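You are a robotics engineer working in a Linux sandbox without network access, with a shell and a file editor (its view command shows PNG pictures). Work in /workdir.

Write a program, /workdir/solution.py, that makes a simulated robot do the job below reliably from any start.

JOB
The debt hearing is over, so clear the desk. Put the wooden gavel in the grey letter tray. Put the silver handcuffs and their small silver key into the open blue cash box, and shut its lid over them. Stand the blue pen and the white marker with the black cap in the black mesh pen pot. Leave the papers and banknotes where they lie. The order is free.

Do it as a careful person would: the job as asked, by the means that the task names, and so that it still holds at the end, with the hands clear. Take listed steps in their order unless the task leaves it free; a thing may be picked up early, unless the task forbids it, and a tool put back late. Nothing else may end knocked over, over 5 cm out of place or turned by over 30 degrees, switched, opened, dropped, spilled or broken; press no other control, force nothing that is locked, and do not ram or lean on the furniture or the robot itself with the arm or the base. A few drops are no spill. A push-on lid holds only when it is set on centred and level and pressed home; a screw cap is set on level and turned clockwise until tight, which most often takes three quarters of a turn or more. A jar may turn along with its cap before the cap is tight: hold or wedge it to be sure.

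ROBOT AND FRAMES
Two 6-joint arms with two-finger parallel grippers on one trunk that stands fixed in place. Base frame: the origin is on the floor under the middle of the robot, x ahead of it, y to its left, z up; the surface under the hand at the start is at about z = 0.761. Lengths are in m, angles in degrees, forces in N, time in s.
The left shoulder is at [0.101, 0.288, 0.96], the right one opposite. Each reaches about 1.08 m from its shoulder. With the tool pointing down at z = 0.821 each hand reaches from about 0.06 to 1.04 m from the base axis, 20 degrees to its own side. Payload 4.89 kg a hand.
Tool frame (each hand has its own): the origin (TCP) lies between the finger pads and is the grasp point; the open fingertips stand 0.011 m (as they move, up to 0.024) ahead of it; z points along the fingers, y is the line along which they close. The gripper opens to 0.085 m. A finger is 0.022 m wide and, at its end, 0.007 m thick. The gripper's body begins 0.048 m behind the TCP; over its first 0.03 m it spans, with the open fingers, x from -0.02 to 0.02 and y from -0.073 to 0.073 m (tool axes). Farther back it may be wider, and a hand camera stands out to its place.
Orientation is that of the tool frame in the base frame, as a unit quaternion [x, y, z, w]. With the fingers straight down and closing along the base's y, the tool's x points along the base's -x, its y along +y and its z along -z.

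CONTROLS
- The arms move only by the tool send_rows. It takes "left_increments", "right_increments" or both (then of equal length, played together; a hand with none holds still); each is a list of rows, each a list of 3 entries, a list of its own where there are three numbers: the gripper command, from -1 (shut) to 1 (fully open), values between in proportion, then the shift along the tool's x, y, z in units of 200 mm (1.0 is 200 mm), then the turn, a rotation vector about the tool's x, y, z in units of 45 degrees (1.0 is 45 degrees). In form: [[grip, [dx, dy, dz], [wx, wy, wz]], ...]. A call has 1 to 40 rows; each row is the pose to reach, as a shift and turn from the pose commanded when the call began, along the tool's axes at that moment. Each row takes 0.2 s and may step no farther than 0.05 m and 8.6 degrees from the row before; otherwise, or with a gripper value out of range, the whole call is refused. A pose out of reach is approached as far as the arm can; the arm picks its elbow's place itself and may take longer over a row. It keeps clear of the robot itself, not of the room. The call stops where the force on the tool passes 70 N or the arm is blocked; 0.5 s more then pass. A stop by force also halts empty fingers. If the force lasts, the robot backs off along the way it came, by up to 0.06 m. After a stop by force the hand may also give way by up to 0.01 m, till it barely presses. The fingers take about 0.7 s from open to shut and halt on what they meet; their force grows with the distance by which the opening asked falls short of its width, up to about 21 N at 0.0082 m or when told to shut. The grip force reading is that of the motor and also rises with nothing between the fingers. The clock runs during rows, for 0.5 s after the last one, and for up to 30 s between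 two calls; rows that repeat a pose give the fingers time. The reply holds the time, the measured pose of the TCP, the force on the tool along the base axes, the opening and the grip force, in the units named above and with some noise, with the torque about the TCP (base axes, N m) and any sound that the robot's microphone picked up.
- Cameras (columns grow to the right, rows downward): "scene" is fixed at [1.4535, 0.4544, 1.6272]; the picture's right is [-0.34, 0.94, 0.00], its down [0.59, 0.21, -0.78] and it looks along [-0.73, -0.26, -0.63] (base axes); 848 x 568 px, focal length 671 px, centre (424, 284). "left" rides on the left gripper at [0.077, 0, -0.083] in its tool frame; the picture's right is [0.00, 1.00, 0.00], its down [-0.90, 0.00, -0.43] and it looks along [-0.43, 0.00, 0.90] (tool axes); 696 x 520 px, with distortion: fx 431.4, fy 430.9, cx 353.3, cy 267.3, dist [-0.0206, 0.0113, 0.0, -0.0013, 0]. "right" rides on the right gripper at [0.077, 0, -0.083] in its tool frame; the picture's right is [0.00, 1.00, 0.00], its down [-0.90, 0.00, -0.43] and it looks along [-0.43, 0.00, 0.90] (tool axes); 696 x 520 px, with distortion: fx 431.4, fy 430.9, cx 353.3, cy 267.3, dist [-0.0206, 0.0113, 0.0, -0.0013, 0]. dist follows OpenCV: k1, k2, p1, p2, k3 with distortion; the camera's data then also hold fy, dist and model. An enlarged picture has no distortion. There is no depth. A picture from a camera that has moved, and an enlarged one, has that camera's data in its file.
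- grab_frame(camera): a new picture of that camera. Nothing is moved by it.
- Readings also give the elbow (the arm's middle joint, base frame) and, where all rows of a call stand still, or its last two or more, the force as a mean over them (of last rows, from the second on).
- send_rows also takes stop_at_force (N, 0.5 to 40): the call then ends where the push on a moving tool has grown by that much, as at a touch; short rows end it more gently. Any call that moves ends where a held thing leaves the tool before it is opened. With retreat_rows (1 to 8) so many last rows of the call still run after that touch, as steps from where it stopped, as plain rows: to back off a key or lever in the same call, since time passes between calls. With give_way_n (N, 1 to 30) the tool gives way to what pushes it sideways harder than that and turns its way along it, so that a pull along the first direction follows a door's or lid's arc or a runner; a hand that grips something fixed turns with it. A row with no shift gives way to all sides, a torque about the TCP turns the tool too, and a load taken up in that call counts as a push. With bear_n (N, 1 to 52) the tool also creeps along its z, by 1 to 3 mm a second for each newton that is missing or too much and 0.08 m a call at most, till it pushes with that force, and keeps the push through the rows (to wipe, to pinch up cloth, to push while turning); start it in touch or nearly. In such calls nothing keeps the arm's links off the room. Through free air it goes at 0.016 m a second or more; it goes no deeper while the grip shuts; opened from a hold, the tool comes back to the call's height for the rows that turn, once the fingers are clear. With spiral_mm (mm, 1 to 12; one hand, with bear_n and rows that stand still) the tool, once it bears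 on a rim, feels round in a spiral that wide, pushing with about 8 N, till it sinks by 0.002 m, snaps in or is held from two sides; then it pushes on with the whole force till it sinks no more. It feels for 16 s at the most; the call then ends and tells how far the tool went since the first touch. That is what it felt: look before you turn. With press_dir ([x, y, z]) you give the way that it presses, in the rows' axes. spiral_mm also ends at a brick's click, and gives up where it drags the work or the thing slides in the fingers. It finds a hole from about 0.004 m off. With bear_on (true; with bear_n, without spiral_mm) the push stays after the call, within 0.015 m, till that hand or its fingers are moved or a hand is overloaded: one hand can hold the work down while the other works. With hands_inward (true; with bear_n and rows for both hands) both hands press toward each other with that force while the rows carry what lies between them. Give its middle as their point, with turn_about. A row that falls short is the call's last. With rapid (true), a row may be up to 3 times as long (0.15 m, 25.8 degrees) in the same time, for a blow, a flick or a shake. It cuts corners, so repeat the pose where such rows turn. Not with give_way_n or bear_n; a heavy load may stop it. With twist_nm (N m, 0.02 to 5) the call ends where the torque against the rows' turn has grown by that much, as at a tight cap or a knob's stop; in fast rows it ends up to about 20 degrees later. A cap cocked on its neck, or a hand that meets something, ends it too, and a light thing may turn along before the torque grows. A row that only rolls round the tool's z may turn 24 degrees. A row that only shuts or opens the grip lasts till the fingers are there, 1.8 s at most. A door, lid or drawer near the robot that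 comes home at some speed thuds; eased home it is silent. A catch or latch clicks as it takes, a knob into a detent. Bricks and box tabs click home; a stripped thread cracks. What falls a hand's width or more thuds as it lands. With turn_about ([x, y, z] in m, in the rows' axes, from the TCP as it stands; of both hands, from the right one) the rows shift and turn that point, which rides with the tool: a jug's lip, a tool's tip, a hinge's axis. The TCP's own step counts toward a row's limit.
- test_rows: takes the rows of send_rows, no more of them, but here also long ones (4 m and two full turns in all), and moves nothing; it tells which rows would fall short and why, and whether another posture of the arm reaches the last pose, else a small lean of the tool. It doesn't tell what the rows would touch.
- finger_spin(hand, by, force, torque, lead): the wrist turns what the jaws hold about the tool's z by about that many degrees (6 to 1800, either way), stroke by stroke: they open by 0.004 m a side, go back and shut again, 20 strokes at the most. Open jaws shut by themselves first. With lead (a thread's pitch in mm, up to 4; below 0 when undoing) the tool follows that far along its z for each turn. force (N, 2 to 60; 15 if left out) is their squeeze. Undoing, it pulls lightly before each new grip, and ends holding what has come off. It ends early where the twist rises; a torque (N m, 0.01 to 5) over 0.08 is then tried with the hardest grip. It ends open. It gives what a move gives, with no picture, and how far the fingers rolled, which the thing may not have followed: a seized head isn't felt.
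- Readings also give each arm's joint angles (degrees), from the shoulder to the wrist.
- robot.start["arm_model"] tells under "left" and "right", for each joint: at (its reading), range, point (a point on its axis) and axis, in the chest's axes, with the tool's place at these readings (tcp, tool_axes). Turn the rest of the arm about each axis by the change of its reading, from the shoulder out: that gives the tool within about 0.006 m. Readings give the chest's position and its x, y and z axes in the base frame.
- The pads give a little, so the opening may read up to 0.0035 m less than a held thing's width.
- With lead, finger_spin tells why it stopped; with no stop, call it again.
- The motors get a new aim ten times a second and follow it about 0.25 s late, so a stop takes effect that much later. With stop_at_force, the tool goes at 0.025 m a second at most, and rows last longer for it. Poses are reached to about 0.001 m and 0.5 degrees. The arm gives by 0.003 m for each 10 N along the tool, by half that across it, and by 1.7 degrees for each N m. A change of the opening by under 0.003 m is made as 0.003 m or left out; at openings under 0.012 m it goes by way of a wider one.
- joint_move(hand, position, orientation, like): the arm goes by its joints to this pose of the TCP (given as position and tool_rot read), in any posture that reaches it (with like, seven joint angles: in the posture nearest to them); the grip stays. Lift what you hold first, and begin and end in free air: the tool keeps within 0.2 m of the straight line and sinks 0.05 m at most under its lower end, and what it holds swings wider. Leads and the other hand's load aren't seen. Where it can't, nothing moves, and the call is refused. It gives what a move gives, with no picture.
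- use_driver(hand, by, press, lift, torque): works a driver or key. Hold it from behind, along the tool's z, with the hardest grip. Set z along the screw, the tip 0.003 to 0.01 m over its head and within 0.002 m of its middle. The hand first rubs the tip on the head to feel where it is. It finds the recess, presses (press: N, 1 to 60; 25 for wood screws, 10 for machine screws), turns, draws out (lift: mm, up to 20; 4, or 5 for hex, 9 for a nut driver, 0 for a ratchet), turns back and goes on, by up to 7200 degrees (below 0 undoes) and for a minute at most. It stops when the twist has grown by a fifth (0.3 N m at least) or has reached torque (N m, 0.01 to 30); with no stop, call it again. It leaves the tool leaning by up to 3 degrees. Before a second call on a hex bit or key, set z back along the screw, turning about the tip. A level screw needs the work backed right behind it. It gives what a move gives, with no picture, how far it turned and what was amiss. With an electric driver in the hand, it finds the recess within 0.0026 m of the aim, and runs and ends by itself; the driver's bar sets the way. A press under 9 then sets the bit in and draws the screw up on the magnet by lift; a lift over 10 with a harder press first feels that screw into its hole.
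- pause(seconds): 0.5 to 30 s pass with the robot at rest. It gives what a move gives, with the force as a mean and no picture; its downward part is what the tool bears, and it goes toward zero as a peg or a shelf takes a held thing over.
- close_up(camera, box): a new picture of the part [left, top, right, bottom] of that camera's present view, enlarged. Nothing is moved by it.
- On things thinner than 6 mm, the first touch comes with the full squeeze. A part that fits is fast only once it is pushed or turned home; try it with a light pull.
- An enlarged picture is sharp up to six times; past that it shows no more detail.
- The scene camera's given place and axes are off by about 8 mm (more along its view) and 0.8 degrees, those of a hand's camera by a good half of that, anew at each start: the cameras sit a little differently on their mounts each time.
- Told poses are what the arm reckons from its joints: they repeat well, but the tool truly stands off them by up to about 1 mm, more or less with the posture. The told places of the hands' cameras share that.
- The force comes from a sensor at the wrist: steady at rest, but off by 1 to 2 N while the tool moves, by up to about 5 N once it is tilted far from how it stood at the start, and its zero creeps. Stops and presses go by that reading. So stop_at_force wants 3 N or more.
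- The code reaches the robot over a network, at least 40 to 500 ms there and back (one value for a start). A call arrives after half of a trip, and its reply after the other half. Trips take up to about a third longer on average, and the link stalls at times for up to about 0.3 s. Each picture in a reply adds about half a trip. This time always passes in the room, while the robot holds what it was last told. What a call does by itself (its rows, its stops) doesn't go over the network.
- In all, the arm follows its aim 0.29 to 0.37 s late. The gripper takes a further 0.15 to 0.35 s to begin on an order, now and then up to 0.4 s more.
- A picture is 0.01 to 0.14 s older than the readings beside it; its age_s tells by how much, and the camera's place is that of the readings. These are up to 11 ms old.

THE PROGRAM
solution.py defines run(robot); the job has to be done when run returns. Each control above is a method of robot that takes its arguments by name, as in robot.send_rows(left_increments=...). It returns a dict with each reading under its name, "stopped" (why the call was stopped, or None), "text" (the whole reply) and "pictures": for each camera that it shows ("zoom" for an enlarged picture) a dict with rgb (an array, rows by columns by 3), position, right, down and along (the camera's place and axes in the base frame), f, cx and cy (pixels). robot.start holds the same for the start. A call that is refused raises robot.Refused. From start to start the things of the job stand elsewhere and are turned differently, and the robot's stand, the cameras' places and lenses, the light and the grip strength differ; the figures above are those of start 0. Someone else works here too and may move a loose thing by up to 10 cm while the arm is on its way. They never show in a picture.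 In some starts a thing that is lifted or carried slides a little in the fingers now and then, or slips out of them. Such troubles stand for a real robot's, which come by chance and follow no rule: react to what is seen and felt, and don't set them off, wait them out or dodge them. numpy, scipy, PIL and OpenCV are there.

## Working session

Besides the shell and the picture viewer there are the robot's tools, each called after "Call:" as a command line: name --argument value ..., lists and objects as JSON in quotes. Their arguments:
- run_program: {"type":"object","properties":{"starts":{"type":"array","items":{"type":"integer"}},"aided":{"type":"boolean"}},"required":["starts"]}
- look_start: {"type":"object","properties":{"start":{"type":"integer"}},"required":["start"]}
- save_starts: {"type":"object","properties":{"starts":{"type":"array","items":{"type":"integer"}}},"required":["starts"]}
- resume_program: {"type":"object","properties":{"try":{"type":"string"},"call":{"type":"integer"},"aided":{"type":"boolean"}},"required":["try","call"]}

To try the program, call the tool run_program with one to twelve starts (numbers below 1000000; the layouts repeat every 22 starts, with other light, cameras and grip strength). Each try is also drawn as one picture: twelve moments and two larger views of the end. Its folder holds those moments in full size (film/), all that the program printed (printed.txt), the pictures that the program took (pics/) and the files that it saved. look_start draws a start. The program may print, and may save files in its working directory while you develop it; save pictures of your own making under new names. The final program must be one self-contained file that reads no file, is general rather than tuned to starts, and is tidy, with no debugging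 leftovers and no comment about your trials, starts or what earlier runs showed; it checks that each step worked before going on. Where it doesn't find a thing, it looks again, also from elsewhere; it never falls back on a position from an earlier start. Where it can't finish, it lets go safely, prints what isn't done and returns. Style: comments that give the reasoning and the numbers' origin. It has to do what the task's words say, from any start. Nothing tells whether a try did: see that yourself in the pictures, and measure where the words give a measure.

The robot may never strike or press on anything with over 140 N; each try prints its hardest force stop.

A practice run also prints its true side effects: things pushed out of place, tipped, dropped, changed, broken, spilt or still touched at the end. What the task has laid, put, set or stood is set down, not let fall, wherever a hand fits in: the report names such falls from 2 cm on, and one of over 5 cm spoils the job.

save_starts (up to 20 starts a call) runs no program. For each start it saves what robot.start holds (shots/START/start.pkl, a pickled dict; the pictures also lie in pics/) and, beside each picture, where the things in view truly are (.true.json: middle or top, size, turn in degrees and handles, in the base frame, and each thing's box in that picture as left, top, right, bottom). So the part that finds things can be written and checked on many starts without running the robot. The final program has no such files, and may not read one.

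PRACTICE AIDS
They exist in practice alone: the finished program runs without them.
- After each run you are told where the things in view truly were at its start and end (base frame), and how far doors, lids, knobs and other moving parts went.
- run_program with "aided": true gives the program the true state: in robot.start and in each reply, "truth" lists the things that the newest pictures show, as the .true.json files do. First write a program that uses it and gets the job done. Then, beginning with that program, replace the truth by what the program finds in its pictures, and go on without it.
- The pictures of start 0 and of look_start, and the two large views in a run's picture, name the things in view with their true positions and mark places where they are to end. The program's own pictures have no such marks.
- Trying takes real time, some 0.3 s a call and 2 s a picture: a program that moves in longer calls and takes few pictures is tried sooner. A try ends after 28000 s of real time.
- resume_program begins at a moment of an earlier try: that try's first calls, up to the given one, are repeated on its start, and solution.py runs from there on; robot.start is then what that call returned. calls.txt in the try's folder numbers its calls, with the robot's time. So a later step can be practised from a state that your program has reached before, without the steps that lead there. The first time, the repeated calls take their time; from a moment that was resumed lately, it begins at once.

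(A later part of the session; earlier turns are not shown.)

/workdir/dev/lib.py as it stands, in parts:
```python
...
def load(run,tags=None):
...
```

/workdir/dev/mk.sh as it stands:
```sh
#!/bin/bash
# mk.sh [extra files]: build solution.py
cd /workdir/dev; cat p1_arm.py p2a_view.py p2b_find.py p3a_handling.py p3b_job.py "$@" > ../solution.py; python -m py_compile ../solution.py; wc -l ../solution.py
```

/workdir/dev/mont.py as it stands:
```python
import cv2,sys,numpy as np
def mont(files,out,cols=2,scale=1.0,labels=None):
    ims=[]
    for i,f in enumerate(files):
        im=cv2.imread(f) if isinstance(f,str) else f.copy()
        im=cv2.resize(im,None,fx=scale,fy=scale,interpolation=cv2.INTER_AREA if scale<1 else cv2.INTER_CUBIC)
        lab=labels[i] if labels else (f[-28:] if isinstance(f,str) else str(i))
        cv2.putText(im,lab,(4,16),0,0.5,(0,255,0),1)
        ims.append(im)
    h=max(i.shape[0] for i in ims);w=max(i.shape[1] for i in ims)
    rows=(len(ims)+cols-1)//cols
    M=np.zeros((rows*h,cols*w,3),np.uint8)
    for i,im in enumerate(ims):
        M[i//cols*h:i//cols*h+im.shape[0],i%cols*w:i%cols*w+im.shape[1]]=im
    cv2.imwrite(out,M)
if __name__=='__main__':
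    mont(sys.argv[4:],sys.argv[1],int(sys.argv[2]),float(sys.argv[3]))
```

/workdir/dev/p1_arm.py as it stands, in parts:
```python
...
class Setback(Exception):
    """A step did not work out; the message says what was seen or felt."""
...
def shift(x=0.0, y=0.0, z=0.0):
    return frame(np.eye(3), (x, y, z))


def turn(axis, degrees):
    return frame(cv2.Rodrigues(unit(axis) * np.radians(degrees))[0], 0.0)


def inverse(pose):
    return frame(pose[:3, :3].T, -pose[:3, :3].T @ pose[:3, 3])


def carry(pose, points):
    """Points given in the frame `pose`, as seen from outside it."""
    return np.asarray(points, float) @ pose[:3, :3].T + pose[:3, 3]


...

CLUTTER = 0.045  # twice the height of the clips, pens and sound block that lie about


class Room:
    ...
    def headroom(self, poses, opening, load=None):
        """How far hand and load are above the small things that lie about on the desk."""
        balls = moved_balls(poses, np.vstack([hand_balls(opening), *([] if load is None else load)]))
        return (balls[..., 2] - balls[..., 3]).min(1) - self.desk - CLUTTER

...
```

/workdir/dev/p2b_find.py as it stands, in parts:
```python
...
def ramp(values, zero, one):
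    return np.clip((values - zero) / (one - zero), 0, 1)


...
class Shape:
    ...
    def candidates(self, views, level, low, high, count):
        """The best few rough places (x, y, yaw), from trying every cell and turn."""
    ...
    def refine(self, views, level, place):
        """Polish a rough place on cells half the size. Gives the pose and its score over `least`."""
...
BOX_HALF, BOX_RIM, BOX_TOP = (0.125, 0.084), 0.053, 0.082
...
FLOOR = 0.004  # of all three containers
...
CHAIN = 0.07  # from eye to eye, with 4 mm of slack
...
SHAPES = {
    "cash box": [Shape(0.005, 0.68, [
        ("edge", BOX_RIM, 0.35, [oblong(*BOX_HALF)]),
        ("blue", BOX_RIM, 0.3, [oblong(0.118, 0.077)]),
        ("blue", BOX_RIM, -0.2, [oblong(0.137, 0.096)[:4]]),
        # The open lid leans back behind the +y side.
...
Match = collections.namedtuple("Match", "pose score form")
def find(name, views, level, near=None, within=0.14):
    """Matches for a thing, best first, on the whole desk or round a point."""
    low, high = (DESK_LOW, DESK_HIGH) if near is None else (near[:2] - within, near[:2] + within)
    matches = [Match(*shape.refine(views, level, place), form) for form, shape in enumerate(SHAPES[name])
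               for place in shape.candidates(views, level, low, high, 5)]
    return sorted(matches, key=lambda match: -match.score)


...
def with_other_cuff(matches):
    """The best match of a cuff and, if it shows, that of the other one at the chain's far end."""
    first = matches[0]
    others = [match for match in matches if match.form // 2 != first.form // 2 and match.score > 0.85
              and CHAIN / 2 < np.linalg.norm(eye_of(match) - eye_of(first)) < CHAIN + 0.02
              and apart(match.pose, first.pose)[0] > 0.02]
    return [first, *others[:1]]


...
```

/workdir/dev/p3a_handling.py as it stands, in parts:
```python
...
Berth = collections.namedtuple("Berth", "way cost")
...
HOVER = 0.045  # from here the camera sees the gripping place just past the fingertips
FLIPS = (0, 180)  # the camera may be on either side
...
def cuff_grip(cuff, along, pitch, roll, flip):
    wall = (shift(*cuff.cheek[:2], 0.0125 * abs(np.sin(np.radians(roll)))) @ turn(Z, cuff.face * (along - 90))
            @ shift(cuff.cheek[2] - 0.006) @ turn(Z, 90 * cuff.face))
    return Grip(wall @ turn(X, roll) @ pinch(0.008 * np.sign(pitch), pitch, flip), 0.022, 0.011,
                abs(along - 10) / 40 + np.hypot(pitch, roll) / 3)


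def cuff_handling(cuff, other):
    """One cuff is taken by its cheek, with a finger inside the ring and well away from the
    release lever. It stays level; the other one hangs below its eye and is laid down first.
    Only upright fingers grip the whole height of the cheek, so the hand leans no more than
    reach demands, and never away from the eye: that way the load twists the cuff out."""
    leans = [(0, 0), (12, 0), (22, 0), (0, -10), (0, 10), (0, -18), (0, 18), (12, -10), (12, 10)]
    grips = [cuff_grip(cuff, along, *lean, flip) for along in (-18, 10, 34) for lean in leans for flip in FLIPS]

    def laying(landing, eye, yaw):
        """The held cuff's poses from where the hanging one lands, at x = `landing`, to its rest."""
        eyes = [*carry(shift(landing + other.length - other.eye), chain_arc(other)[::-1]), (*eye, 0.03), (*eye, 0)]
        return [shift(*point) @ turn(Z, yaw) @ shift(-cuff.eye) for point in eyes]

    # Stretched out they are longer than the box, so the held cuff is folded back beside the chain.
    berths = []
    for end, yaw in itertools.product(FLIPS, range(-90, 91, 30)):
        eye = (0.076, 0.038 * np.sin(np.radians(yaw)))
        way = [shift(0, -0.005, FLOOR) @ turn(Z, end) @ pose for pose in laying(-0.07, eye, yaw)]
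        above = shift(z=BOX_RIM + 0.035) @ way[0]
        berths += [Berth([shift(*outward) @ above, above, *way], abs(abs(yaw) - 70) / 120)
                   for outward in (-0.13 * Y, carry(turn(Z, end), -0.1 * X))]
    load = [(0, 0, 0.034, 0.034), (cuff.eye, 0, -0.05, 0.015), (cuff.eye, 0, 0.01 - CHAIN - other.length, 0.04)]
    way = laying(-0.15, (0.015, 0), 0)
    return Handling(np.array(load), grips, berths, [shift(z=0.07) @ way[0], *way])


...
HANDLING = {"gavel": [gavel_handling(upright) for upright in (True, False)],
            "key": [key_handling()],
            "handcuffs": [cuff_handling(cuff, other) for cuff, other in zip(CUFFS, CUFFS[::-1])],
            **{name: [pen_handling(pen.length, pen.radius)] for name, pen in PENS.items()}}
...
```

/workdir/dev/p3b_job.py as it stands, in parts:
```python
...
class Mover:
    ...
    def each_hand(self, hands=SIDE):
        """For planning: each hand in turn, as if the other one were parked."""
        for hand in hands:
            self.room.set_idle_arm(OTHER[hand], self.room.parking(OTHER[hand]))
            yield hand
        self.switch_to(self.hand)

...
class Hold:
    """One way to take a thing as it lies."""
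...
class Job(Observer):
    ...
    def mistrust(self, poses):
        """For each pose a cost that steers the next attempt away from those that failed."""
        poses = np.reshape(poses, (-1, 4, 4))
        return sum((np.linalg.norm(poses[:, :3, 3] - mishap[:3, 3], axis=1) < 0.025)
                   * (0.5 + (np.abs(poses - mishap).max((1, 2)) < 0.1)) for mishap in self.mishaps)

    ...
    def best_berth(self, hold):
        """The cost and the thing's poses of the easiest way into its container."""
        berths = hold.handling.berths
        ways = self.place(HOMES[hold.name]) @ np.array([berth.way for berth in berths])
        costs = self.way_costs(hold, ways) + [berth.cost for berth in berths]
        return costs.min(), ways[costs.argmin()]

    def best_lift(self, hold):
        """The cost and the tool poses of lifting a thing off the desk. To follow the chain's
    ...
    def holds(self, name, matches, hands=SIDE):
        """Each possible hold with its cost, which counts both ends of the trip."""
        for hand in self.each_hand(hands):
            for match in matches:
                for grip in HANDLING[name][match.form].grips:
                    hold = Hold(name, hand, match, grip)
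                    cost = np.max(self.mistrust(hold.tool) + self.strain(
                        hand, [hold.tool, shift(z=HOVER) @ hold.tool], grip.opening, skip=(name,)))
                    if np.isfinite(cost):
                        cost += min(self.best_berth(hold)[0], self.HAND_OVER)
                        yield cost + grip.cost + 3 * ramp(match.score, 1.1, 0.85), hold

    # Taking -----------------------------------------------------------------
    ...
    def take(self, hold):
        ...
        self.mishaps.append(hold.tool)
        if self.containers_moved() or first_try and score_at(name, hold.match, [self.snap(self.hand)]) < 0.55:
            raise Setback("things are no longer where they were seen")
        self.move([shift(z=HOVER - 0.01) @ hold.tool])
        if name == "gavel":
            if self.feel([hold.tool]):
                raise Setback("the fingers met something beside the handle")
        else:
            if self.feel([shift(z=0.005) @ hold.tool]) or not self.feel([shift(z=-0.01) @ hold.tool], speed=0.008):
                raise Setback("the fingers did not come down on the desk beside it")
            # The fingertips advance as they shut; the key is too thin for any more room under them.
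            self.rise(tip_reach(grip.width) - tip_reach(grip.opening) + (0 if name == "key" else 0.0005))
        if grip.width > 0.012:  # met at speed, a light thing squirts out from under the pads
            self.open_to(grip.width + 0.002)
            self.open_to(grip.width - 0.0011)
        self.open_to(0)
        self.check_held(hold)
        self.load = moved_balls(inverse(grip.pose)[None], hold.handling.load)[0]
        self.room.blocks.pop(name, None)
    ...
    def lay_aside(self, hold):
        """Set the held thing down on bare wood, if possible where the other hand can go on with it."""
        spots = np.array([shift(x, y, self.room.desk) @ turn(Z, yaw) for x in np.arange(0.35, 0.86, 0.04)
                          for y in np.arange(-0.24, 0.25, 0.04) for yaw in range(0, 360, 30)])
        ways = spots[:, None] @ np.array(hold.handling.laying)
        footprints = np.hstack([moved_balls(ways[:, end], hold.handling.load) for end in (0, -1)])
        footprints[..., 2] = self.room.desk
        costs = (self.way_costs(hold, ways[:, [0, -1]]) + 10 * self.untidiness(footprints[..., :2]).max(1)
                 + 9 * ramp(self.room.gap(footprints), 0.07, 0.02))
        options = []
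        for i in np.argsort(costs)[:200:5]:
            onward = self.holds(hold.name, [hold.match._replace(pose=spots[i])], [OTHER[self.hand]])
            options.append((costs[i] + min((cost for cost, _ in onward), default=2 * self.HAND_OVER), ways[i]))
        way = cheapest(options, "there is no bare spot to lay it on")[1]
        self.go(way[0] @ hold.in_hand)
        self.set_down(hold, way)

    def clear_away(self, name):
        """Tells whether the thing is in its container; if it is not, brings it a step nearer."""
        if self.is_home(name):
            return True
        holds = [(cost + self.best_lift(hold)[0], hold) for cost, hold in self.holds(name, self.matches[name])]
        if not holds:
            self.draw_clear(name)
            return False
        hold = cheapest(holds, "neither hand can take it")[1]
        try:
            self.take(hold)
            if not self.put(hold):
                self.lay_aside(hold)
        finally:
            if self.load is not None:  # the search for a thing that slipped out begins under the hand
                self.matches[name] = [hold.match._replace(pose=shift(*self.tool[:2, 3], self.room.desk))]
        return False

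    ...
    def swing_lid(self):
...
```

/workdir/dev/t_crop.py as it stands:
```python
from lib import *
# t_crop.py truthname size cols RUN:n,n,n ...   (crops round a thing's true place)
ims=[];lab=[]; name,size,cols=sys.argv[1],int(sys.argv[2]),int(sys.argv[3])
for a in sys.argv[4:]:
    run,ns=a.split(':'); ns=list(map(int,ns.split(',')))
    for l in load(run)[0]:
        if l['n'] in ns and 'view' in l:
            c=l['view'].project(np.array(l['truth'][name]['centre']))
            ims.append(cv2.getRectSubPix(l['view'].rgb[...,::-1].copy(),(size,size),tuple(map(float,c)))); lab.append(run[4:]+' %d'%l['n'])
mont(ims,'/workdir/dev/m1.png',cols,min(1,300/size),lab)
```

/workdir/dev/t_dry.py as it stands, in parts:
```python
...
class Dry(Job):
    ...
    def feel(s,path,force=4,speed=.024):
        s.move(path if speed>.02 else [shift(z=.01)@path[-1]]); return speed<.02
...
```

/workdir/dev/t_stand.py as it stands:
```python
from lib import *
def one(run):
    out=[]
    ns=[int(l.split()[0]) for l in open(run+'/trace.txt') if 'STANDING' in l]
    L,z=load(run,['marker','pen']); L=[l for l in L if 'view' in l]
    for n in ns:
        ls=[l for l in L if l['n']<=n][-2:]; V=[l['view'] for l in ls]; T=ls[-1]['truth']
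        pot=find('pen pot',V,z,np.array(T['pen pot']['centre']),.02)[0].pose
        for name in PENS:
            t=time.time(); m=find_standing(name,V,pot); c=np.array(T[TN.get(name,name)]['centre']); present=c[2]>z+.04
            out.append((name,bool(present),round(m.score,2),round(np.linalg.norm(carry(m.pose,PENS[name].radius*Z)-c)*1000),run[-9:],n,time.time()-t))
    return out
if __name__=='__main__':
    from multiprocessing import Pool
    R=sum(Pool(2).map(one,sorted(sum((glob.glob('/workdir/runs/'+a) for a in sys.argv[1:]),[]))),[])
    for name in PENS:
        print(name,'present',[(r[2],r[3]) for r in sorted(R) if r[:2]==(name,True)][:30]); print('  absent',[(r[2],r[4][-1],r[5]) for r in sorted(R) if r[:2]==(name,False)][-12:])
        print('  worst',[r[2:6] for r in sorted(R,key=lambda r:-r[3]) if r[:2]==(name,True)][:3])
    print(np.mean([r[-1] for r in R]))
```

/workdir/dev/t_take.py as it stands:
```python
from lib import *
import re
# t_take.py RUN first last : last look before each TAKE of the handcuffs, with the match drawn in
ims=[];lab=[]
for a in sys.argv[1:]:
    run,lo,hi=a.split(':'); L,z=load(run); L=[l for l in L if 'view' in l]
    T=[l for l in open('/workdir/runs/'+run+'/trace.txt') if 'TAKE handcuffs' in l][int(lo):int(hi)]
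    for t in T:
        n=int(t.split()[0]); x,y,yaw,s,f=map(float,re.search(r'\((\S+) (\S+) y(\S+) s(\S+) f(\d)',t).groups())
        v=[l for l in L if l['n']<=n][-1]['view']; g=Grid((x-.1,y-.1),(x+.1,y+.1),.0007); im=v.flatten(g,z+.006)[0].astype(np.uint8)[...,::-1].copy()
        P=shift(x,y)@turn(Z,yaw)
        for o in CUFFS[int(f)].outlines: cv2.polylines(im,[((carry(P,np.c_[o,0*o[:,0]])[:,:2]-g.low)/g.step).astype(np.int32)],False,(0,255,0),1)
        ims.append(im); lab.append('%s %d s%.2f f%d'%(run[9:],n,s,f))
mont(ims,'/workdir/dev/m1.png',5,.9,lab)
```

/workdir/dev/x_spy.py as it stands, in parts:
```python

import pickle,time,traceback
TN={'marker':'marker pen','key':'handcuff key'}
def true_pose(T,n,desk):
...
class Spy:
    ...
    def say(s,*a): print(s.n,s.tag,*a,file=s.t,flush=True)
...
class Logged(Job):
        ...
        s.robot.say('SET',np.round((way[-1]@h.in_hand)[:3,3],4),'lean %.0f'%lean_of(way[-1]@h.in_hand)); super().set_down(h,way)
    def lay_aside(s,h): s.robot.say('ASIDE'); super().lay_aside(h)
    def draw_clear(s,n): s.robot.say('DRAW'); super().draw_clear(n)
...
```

View /workdir/dev/m1.png

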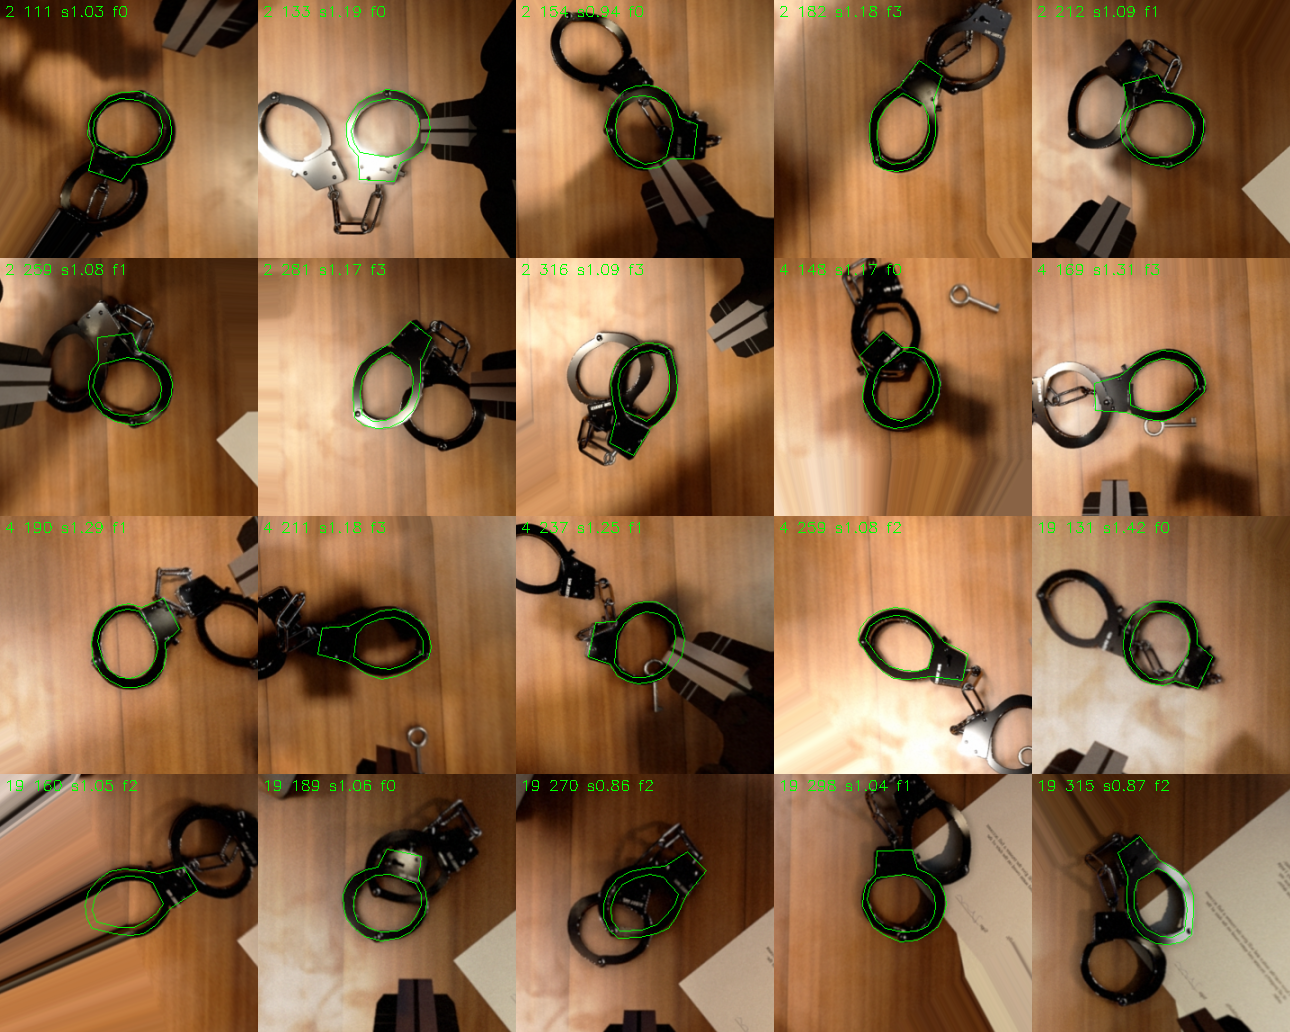

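```bash
cd /workdir/dev
grep "FIND handcuffs" ../runs/016_start19/trace.txt | awk '$1>330 && $1<432' | cut -c1-125; grep -E "TAKE|SETBACK" ../runs/016_start4/trace.txt | tail -8 | cut -c1-110; grep "FIND handcuffs" ../runs/016_start19/trace.txt | awk '$1>330 && $1<350 {print $1}' | head -3 | paste -sd, > /tmp/a; grep TAKE ../runs/016_start4/trace.txt | tail -5 | head -3 | awk '{print $1}' | paste -sd, > /tmp/b;  grep TAKE ../runs/016_start2/trace.txt | tail -6 | head -2| awk '{print $1}' | paste -sd, > /tmp/c; python t_crop.py handcuffs 300 4 016_start19:$(cat /tmp/a) 016_start4:$(cat /tmp/b) 016_start2:$(cat /tmp/c)
```

```text
344 cuff FIND handcuffs r 2 (0.676 -0.052 y-24 s0.76 f1) (0.676 -0.050 y2 s0.59 f0) (0.717 -0.056 y-52 s0.53 f0) (0.715 -0.05
347 cuff FIND handcuffs r 3 (0.676 -0.053 y-7 s0.68 f1) (0.714 -0.051 y-29 s0.66 f2) (0.716 -0.056 y-53 s0.60 f0) (0.713 -0.0
350 cuff FIND handcuffs r 4 (0.714 -0.051 y-29 s0.64 f2) (0.676 -0.053 y-7 s0.63 f1) (0.716 -0.056 y-53 s0.55 f0) (0.713 -0.0
356 cuff FIND handcuffs r 2 (0.500 -0.203 y-117 s0.77 f3) (0.497 -0.200 y-123 s0.76 f2) (0.496 -0.199 y-160 s0.76 f0) (0.498 
363 cuff FIND handcuffs r 2 (0.502 -0.182 y-39 s0.74 f2) (0.502 -0.186 y-34 s0.61 f0) (0.620 -0.333 y178 s0.58 f2) (0.505 -0.
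366 cuff FIND handcuffs r 3 (0.388 -0.299 y52 s0.64 f3) (0.620 -0.333 y178 s0.58 f2) (0.555 -0.126 y106 s0.53 f3) (0.555 -0.1
369 cuff FIND handcuffs r 4 (0.373 -0.317 y50 s0.72 f3) (0.372 -0.315 y32 s0.66 f2) (0.370 -0.315 y79 s0.59 f1) (0.387 -0.303
403 cuff FIND handcuffs l 10 (1.113 0.587 y-109 s0.96 f2) (1.114 0.567 y111 s0.86 f3) (1.113 0.588 y-56 s0.80 f3) (1.111 0.59
412 cuff FIND handcuffs l 2 (1.068 0.587 y-68 s0.62 f3) (1.068 0.551 y-70 s0.56 f3) (1.069 0.591 y11 s0.55 f0) (1.070 0.586 y
415 cuff FIND handcuffs l 3 (1.070 0.455 y70 s0.65 f2) (1.068 0.587 y-68 s0.62 f3) (1.069 0.474 y-67 s0.59 f3) (1.073 0.455 y
419 cuff FIND handcuffs l 4 (1.070 0.454 y71 s0.62 f2) (1.069 0.571 y-70 s0.60 f3) (1.069 0.572 y70 s0.59 f2) (1.074 0.454 y1
425 cuff FIND handcuffs l 2 (1.067 0.542 y93 s0.58 f2) (1.068 0.547 y-5 s0.58 f1) (1.068 0.452 y70 s0.57 f2) (1.080 0.540 y-1
429 cuff FIND handcuffs l 3 (1.070 0.589 y-67 s0.66 f3) (1.070 0.588 y-111 s0.66 f2) (1.073 0.454 y114 s0.63 f3) (1.070 0.571
747 cuff TAKE handcuffs left (0.467 0.209 y-98 s1.01 f0) lean 0 [-0.009 -0.027  0.024] z 0.7831
754 cuff SETBACK the fingers did not come down on the desk beside it
762 cuff TAKE handcuffs left (0.466 0.210 y-100 s1.13 f0) lean 0 [-0.009 -0.027  0.024] z 0.7831
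769 cuff SETBACK the fingers did not come down on the desk beside it
853 cuff TAKE handcuffs left (0.465 0.209 y-95 s1.05 f0) lean 0 [ 0.011 -0.024  0.024] z 0.7831
862 cuff SETBACK the fingers did not come down on the desk beside it
890 cuff TAKE handcuffs left (0.430 0.177 y29 s0.92 f2) lean 0 [ 0.011 -0.017  0.024] z 0.7831
897 cuff SETBACK the fingers did not come down on the desk beside it
```

View /workdir/dev/m1.png

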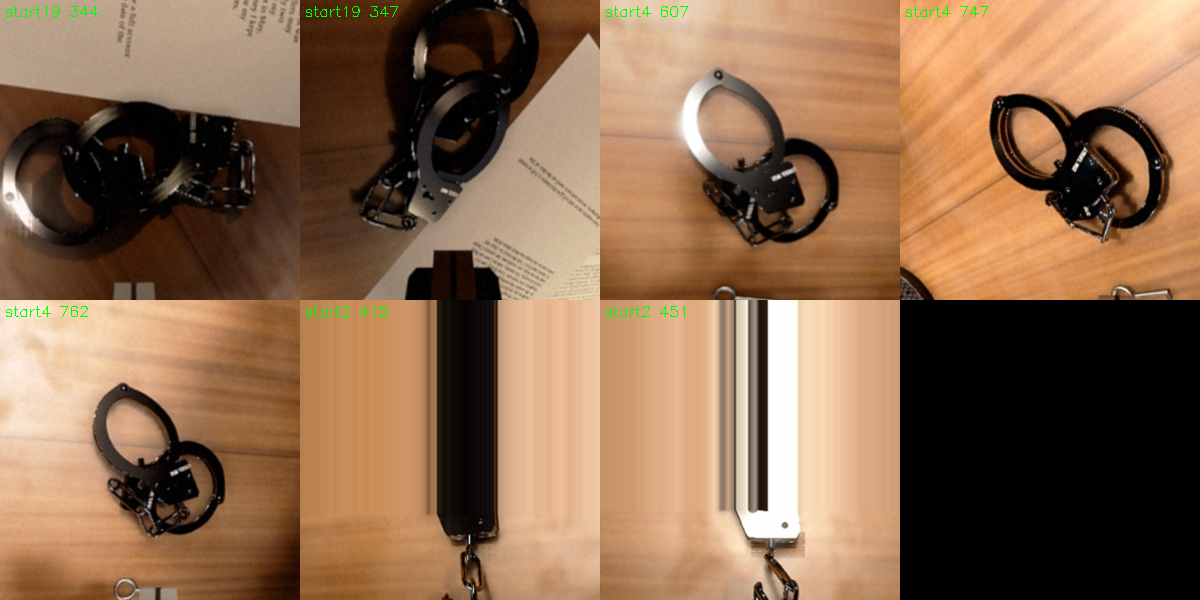

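```bash
cd /workdir/dev && python - <<'EOF'
import glob,json,collections,numpy as np,pickle
D=collections.defaultdict(list)
for f in glob.glob('/workdir/runs/01[1256]_*/log.pkl'):
    fh=open(f,'rb'); T={}
    for i in range(13):
        try: T=pickle.load(fh)['truth']
        except EOFError: break
    for k,t in T.items():
        if 'centre' in t and 'size' in t: D[k].append(t['centre']+t['size'])
for k,v in D.items():
    v=np.array(v)
    if not any(w in k for w in('chain','left','right')): print(k,len(v),'x %.2f-%.2f y %.2f..%.2f z %.3f size'%(v[:,0].min(),v[:,0].max(),v[:,1].min(),v[:,1].max(),v[:,2].mean()-.761),v[0,3:].round(3))
EOF
```

```text
gavel 18 x 0.93-1.04 y -0.20..0.09 z 0.026 size [0.285 0.046 0.069]
handcuffs 18 x 0.82-0.92 y -0.12..0.17 z 0.006 size [0.084 0.06  0.008]
cash box 18 x 0.34-0.64 y 0.16..0.57 z 0.028 size [0.25  0.168 0.053]
handcuff key 18 x 0.24-0.67 y -0.24..0.26 z 0.003 size [0.042 0.018 0.005]
pen 18 x 0.69-0.86 y -0.52..-0.23 z 0.006 size [0.142 0.012 0.01 ]
pen pot 18 x 0.31-0.65 y -0.13..0.26 z 0.050 size [0.08  0.08  0.098]
marker pen 18 x 0.64-0.91 y -0.43..-0.17 z 0.011 size [0.135 0.02  0.018]
letter tray 18 x 0.35-0.59 y -0.65..-0.27 z 0.034 size [0.235 0.33  0.065]
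highlighter 18 x 0.75-0.85 y 0.14..0.41 z 0.010 size [0.122 0.017 0.017]
calculator 18 x 0.79-0.90 y 0.24..0.52 z 0.011 size [0.1   0.145 0.02 ]
ruler 18 x 0.64-0.78 y 0.45..0.71 z 0.003 size [0.312 0.034 0.003]
usb stick 14 x 0.90-0.95 y 0.14..0.44 z 0.006 size [0.058 0.018 0.009]
coin 16 x 0.85-0.95 y 0.37..0.67 z 0.003 size [0.024 0.024 0.002]
binder clip 13 x 0.86-0.99 y -0.49..-0.20 z 0.009 size [0.032 0.053 0.017]
case folder 16 x 0.79-0.93 y -0.68..-0.48 z 0.006 size [0.345 0.24  0.008]
magnifying glass 9 x 0.72-0.88 y 0.54..0.75 z 0.011 size [0.19  0.083 0.018]
sound block 5 x 0.98-1.02 y -0.50..-0.23 z 0.013 size [0.11  0.11  0.022]
```

```bash
cd /workdir/dev && python - <<'EOF'
from lib import *
L,z=load('016_start19'); T=L[-1]['truth']
for k,t in T.items():
    if 'centre' in t and t['centre'][2]>z+.02 and 'cuff' not in k: print(k,t['centre'],t.get('size'))
S=[l for l in L if l['tag']=='survey']
ims=[L[2]['pic']['rgb'] if L[2]['hand']=='scene' else [l for l in L if l['hand']=='scene'][0]['pic']['rgb']]+[S[i]['pic']['rgb'] for i in (4,9)]+[l['pic']['rgb'] for l in L if l['n'] in (412,419,425)]
mont([cv2.resize(i[...,::-1],(696,520)) for i in ims],'m1.png',3,.55,['']*6)
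EOF
```

```text
gavel [0.434, -0.283, 0.785] [0.285, 0.046, 0.069]
cash box [0.491, 0.268, 0.784] [0.25, 0.168, 0.053]
cash box lid [0.592, 0.35, 0.891] None
pen pot [0.332, 0.037, 0.806] [0.08, 0.08, 0.098]
letter tray [0.434, -0.283, 0.79] [0.235, 0.33, 0.065]
note checker [1.098, 0.52, 0.801] [0.2, 0.1, 0.088]
note checker switch [1.115, 0.45, 0.849] None
discharge stamp [1.142, -0.38, 0.796] [0.062, 0.032, 0.078]
stapler arm [1.224, -0.069, 0.798] None
```

View /workdir/dev/m1.png

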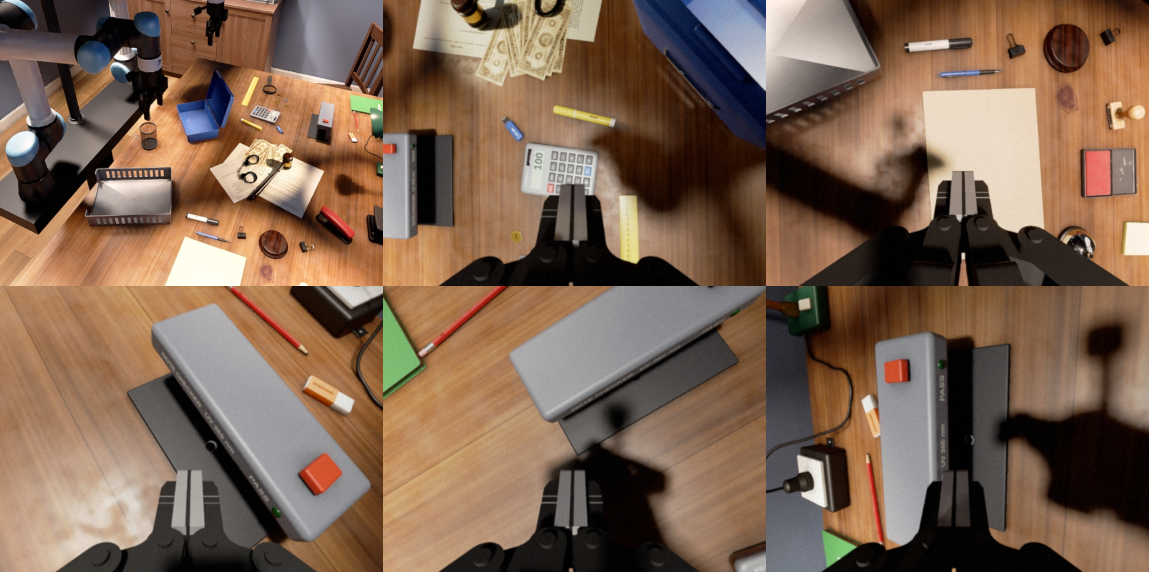

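```bash
cd /workdir/dev && python - <<'EOF'
def edit(f,*pairs):
    s=open(f).read()
    for a,b in zip(pairs[::2],pairs[1::2]):
        assert s.count(a)==1,(f,a,s.count(a)); s=s.replace(a,b)
    open(f,'w').write(s)
import inspect
open('ed.py','w').write('''def edit(f,*pairs):
    s=open(f).read()
    for a,b in zip(pairs[::2],pairs[1::2]):
        assert s.count(a)==1,(f,a,s.count(a)); s=s.replace(a,b)
    open(f,'w').write(s)
def between(f,a,b,new):
    s=open(f).read(); i=s.index(a); k=s.index(b,i) if b else len(s); open(f,'w').write(s[:i]+new+s[k:])
''')
edit('p1_arm.py',
'CLUTTER = 0.045  # twice the height of the clips, pens and sound block that lie about\n',
'''def clutter(x):
    """A height that clears the desk's other things: clips, calculator and sound block (2 cm)
    in the middle, stamp and note checker (9 cm) along the far side."""
    return np.interp(x, (0.9, 1.0), (0.045, 0.11))
''',
'return (balls[..., 2] - balls[..., 3]).min(1) - self.desk - CLUTTER','return (balls[..., 2] - balls[..., 3] - clutter(balls[..., 0])).min(1) - self.desk')
edit('p2b_find.py',
'''    matches = [Match(*shape.refine(views, level, place), form) for form, shape in enumerate(SHAPES[name])
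               for place in shape.candidates(views, level, low, high, 5)]''',
'''    rises = (0, 0.005, 0.01) if name == "handcuffs" and near is not None else (0,)  # one may lie on the other
    matches = [Match(*shape.refine(views, level + rise, place), form)
               for rise in rises for form, shape in enumerate(SHAPES[name])
               for place in shape.candidates(views, level + rise, low, high, 5)]''',
'CHAIN / 2 < np.linalg','0.012 < np.linalg')
edit('p3a_handling.py',
'abs(along - 10) / 40 + np.hypot(pitch, roll) / 3)','abs(along - 10) / 40 + (16 + np.hypot(pitch, roll) / 5 if pitch or roll else 0))',
'''    for end, yaw in itertools.product(FLIPS, range(-90, 91, 30)):
        eye = (0.076, 0.038 * np.sin(np.radians(yaw)))
        way = [shift(0, -0.005, FLOOR) @ turn(Z, end) @ pose for pose in laying(-0.07, eye, yaw)]
        above = shift(z=BOX_RIM + 0.035) @ way[0]
        berths += [Berth([shift(*outward) @ above, above, *way], abs(abs(yaw) - 70) / 120)
''','''    tilts = [(X, 0), (X, 15), (X, -15), (Y, 15), (Y, -15)]  # for a hand at full stretch or close to the lid
    for end, yaw, tilt in itertools.product(FLIPS, range(-90, 91, 30), tilts):
        eye = (0.076, 0.038 * np.sin(np.radians(yaw)))
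        way = [shift(0, -0.005, FLOOR + abs(tilt[1]) / 1500) @ turn(Z, end) @ pose @ turn(*tilt)
               for pose in laying(-0.07, eye, yaw)]
        above = shift(z=BOX_RIM + 0.035) @ way[0]
        berths += [Berth([shift(*outward) @ above, above, *way], abs(abs(yaw) - 70) / 120 + abs(tilt[1]) / 12)
''',
'way = laying(-0.15, (0.015, 0), 0)','way = laying(-0.11, (other.length + CHAIN - 0.1, 0), 180)  # on the desk there is room to stretch them out')
edit('p3b_job.py',
'''        for hand in self.each_hand(hands):
            for match in matches:
                for grip in HANDLING[name][match.form].grips:
                    hold = Hold(name, hand, match, grip)
                    cost = np.max(self.mistrust(hold.tool) + self.strain(
                        hand, [hold.tool, shift(z=HOVER) @ hold.tool], grip.opening, skip=(name,)))
                    if np.isfinite(cost):
                        cost += min(self.best_berth(hold)[0], self.HAND_OVER)
                        yield cost + grip.cost + 3 * ramp(match.score, 1.1, 0.85), hold
''','''        best, top = np.inf, max(match.pose[2, 3] for match in matches)
        for hand, match in ((hand, match) for hand in self.each_hand(hands) for match in matches):
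            doubt = 3 * ramp(match.score, 1.1, 0.85) + 3 * ramp(top - match.pose[2, 3], 0.003, 0.01)
            for grip in HANDLING[name][match.form].grips:
                hold = Hold(name, hand, match, grip)
                strain = self.strain(hand, [hold.tool, shift(z=HOVER) @ hold.tool], grip.opening, skip=(name,))
                cost = doubt + grip.cost + np.max(strain + self.mistrust(hold.tool))
                if cost < best:
                    cost += self.best_lift(hold)[0] + min(self.best_berth(hold)[0], self.HAND_OVER)
                    best = min(best, cost)
                    yield cost, hold
''',
'"""Each possible hold with its cost, which counts both ends of the trip."""','"""The holds worth weighing, each with a cost that counts both ends of the trip.\n        Of two cuffs, the upper one and the one that shows more clearly is preferred."""',
'holds = [(cost + self.best_lift(hold)[0], hold) for cost, hold in self.holds(name, self.matches[name])]','holds = list(self.holds(name, self.matches[name]))',
'hold.match._replace(pose=spots[i])','hold.match._replace(pose=ways[i, -1])',
'''            if self.feel([shift(z=0.005) @ hold.tool]) or not self.feel([shift(z=-0.01) @ hold.tool], speed=0.008):
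                raise Setback("the fingers did not come down on the desk beside it")
''','''            if not self.feel([shift(z=0.005) @ hold.tool]):
                self.feel([shift(z=-0.02) @ hold.tool], speed=0.008)
            elif first_try:
                raise Setback("the fingers did not come down on the desk beside it")
''')
EOF
python t_dry.py 0 0 8 9 11 12 13 14 15 16 | cut -c1-70 | paste - -
```

```text
8 gr kr hr(f2 p0>24 pull0) Ll mr pr 362s 12s	9 gr kr hr(f2 p0>12 pull0) Lr mr pr 314s 12s
11 gr kr hr(f0 p0>36 pull0) Ll mr pr 376s 11s	12 gr kr hr(f2 p0>24 pull0) Ll mr pr 351s 12s
13 gl kl hl(f2 p0>24 pull0) Ll ml pr 365s 15s	14 gr kr hl(f2 p0>24 pull0) Ll mr pr 349s 16s
15 gr kr hr(f0 p0>24 pull0) Ll mr pr 327s 14s	16 gr kr hr(f2 p0>12 pull0) Ll mr pr 354s 14s
```

```bash
cd /workdir/dev && python - <<'EOF'
from ed import *
edit('x_spy.py',"    def lay_aside(s,h)","""    def swing_lid(s):
        T=s.robot.truth
        if T: s.robot.say('INBOX',*[(k[:9],np.round(carry(inverse(s.place('cash box')),T[k]['centre']),3).tolist()) for k in ('handcuffs','right cuff','handcuff key') if k in T])
        super().swing_lid()
    def lay_aside(s,h)""",
"import pickle,time,traceback\n","import pickle,time,traceback,builtins\ndef print(*a,**k): builtins.print(*(a if k else [str(x).replace('; the commanded pose is now the measured one','')[:90] for x in a]),**k)\n")
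EOF
./mk.sh x_spy.py
```

```text
1740 ../solution.py
```

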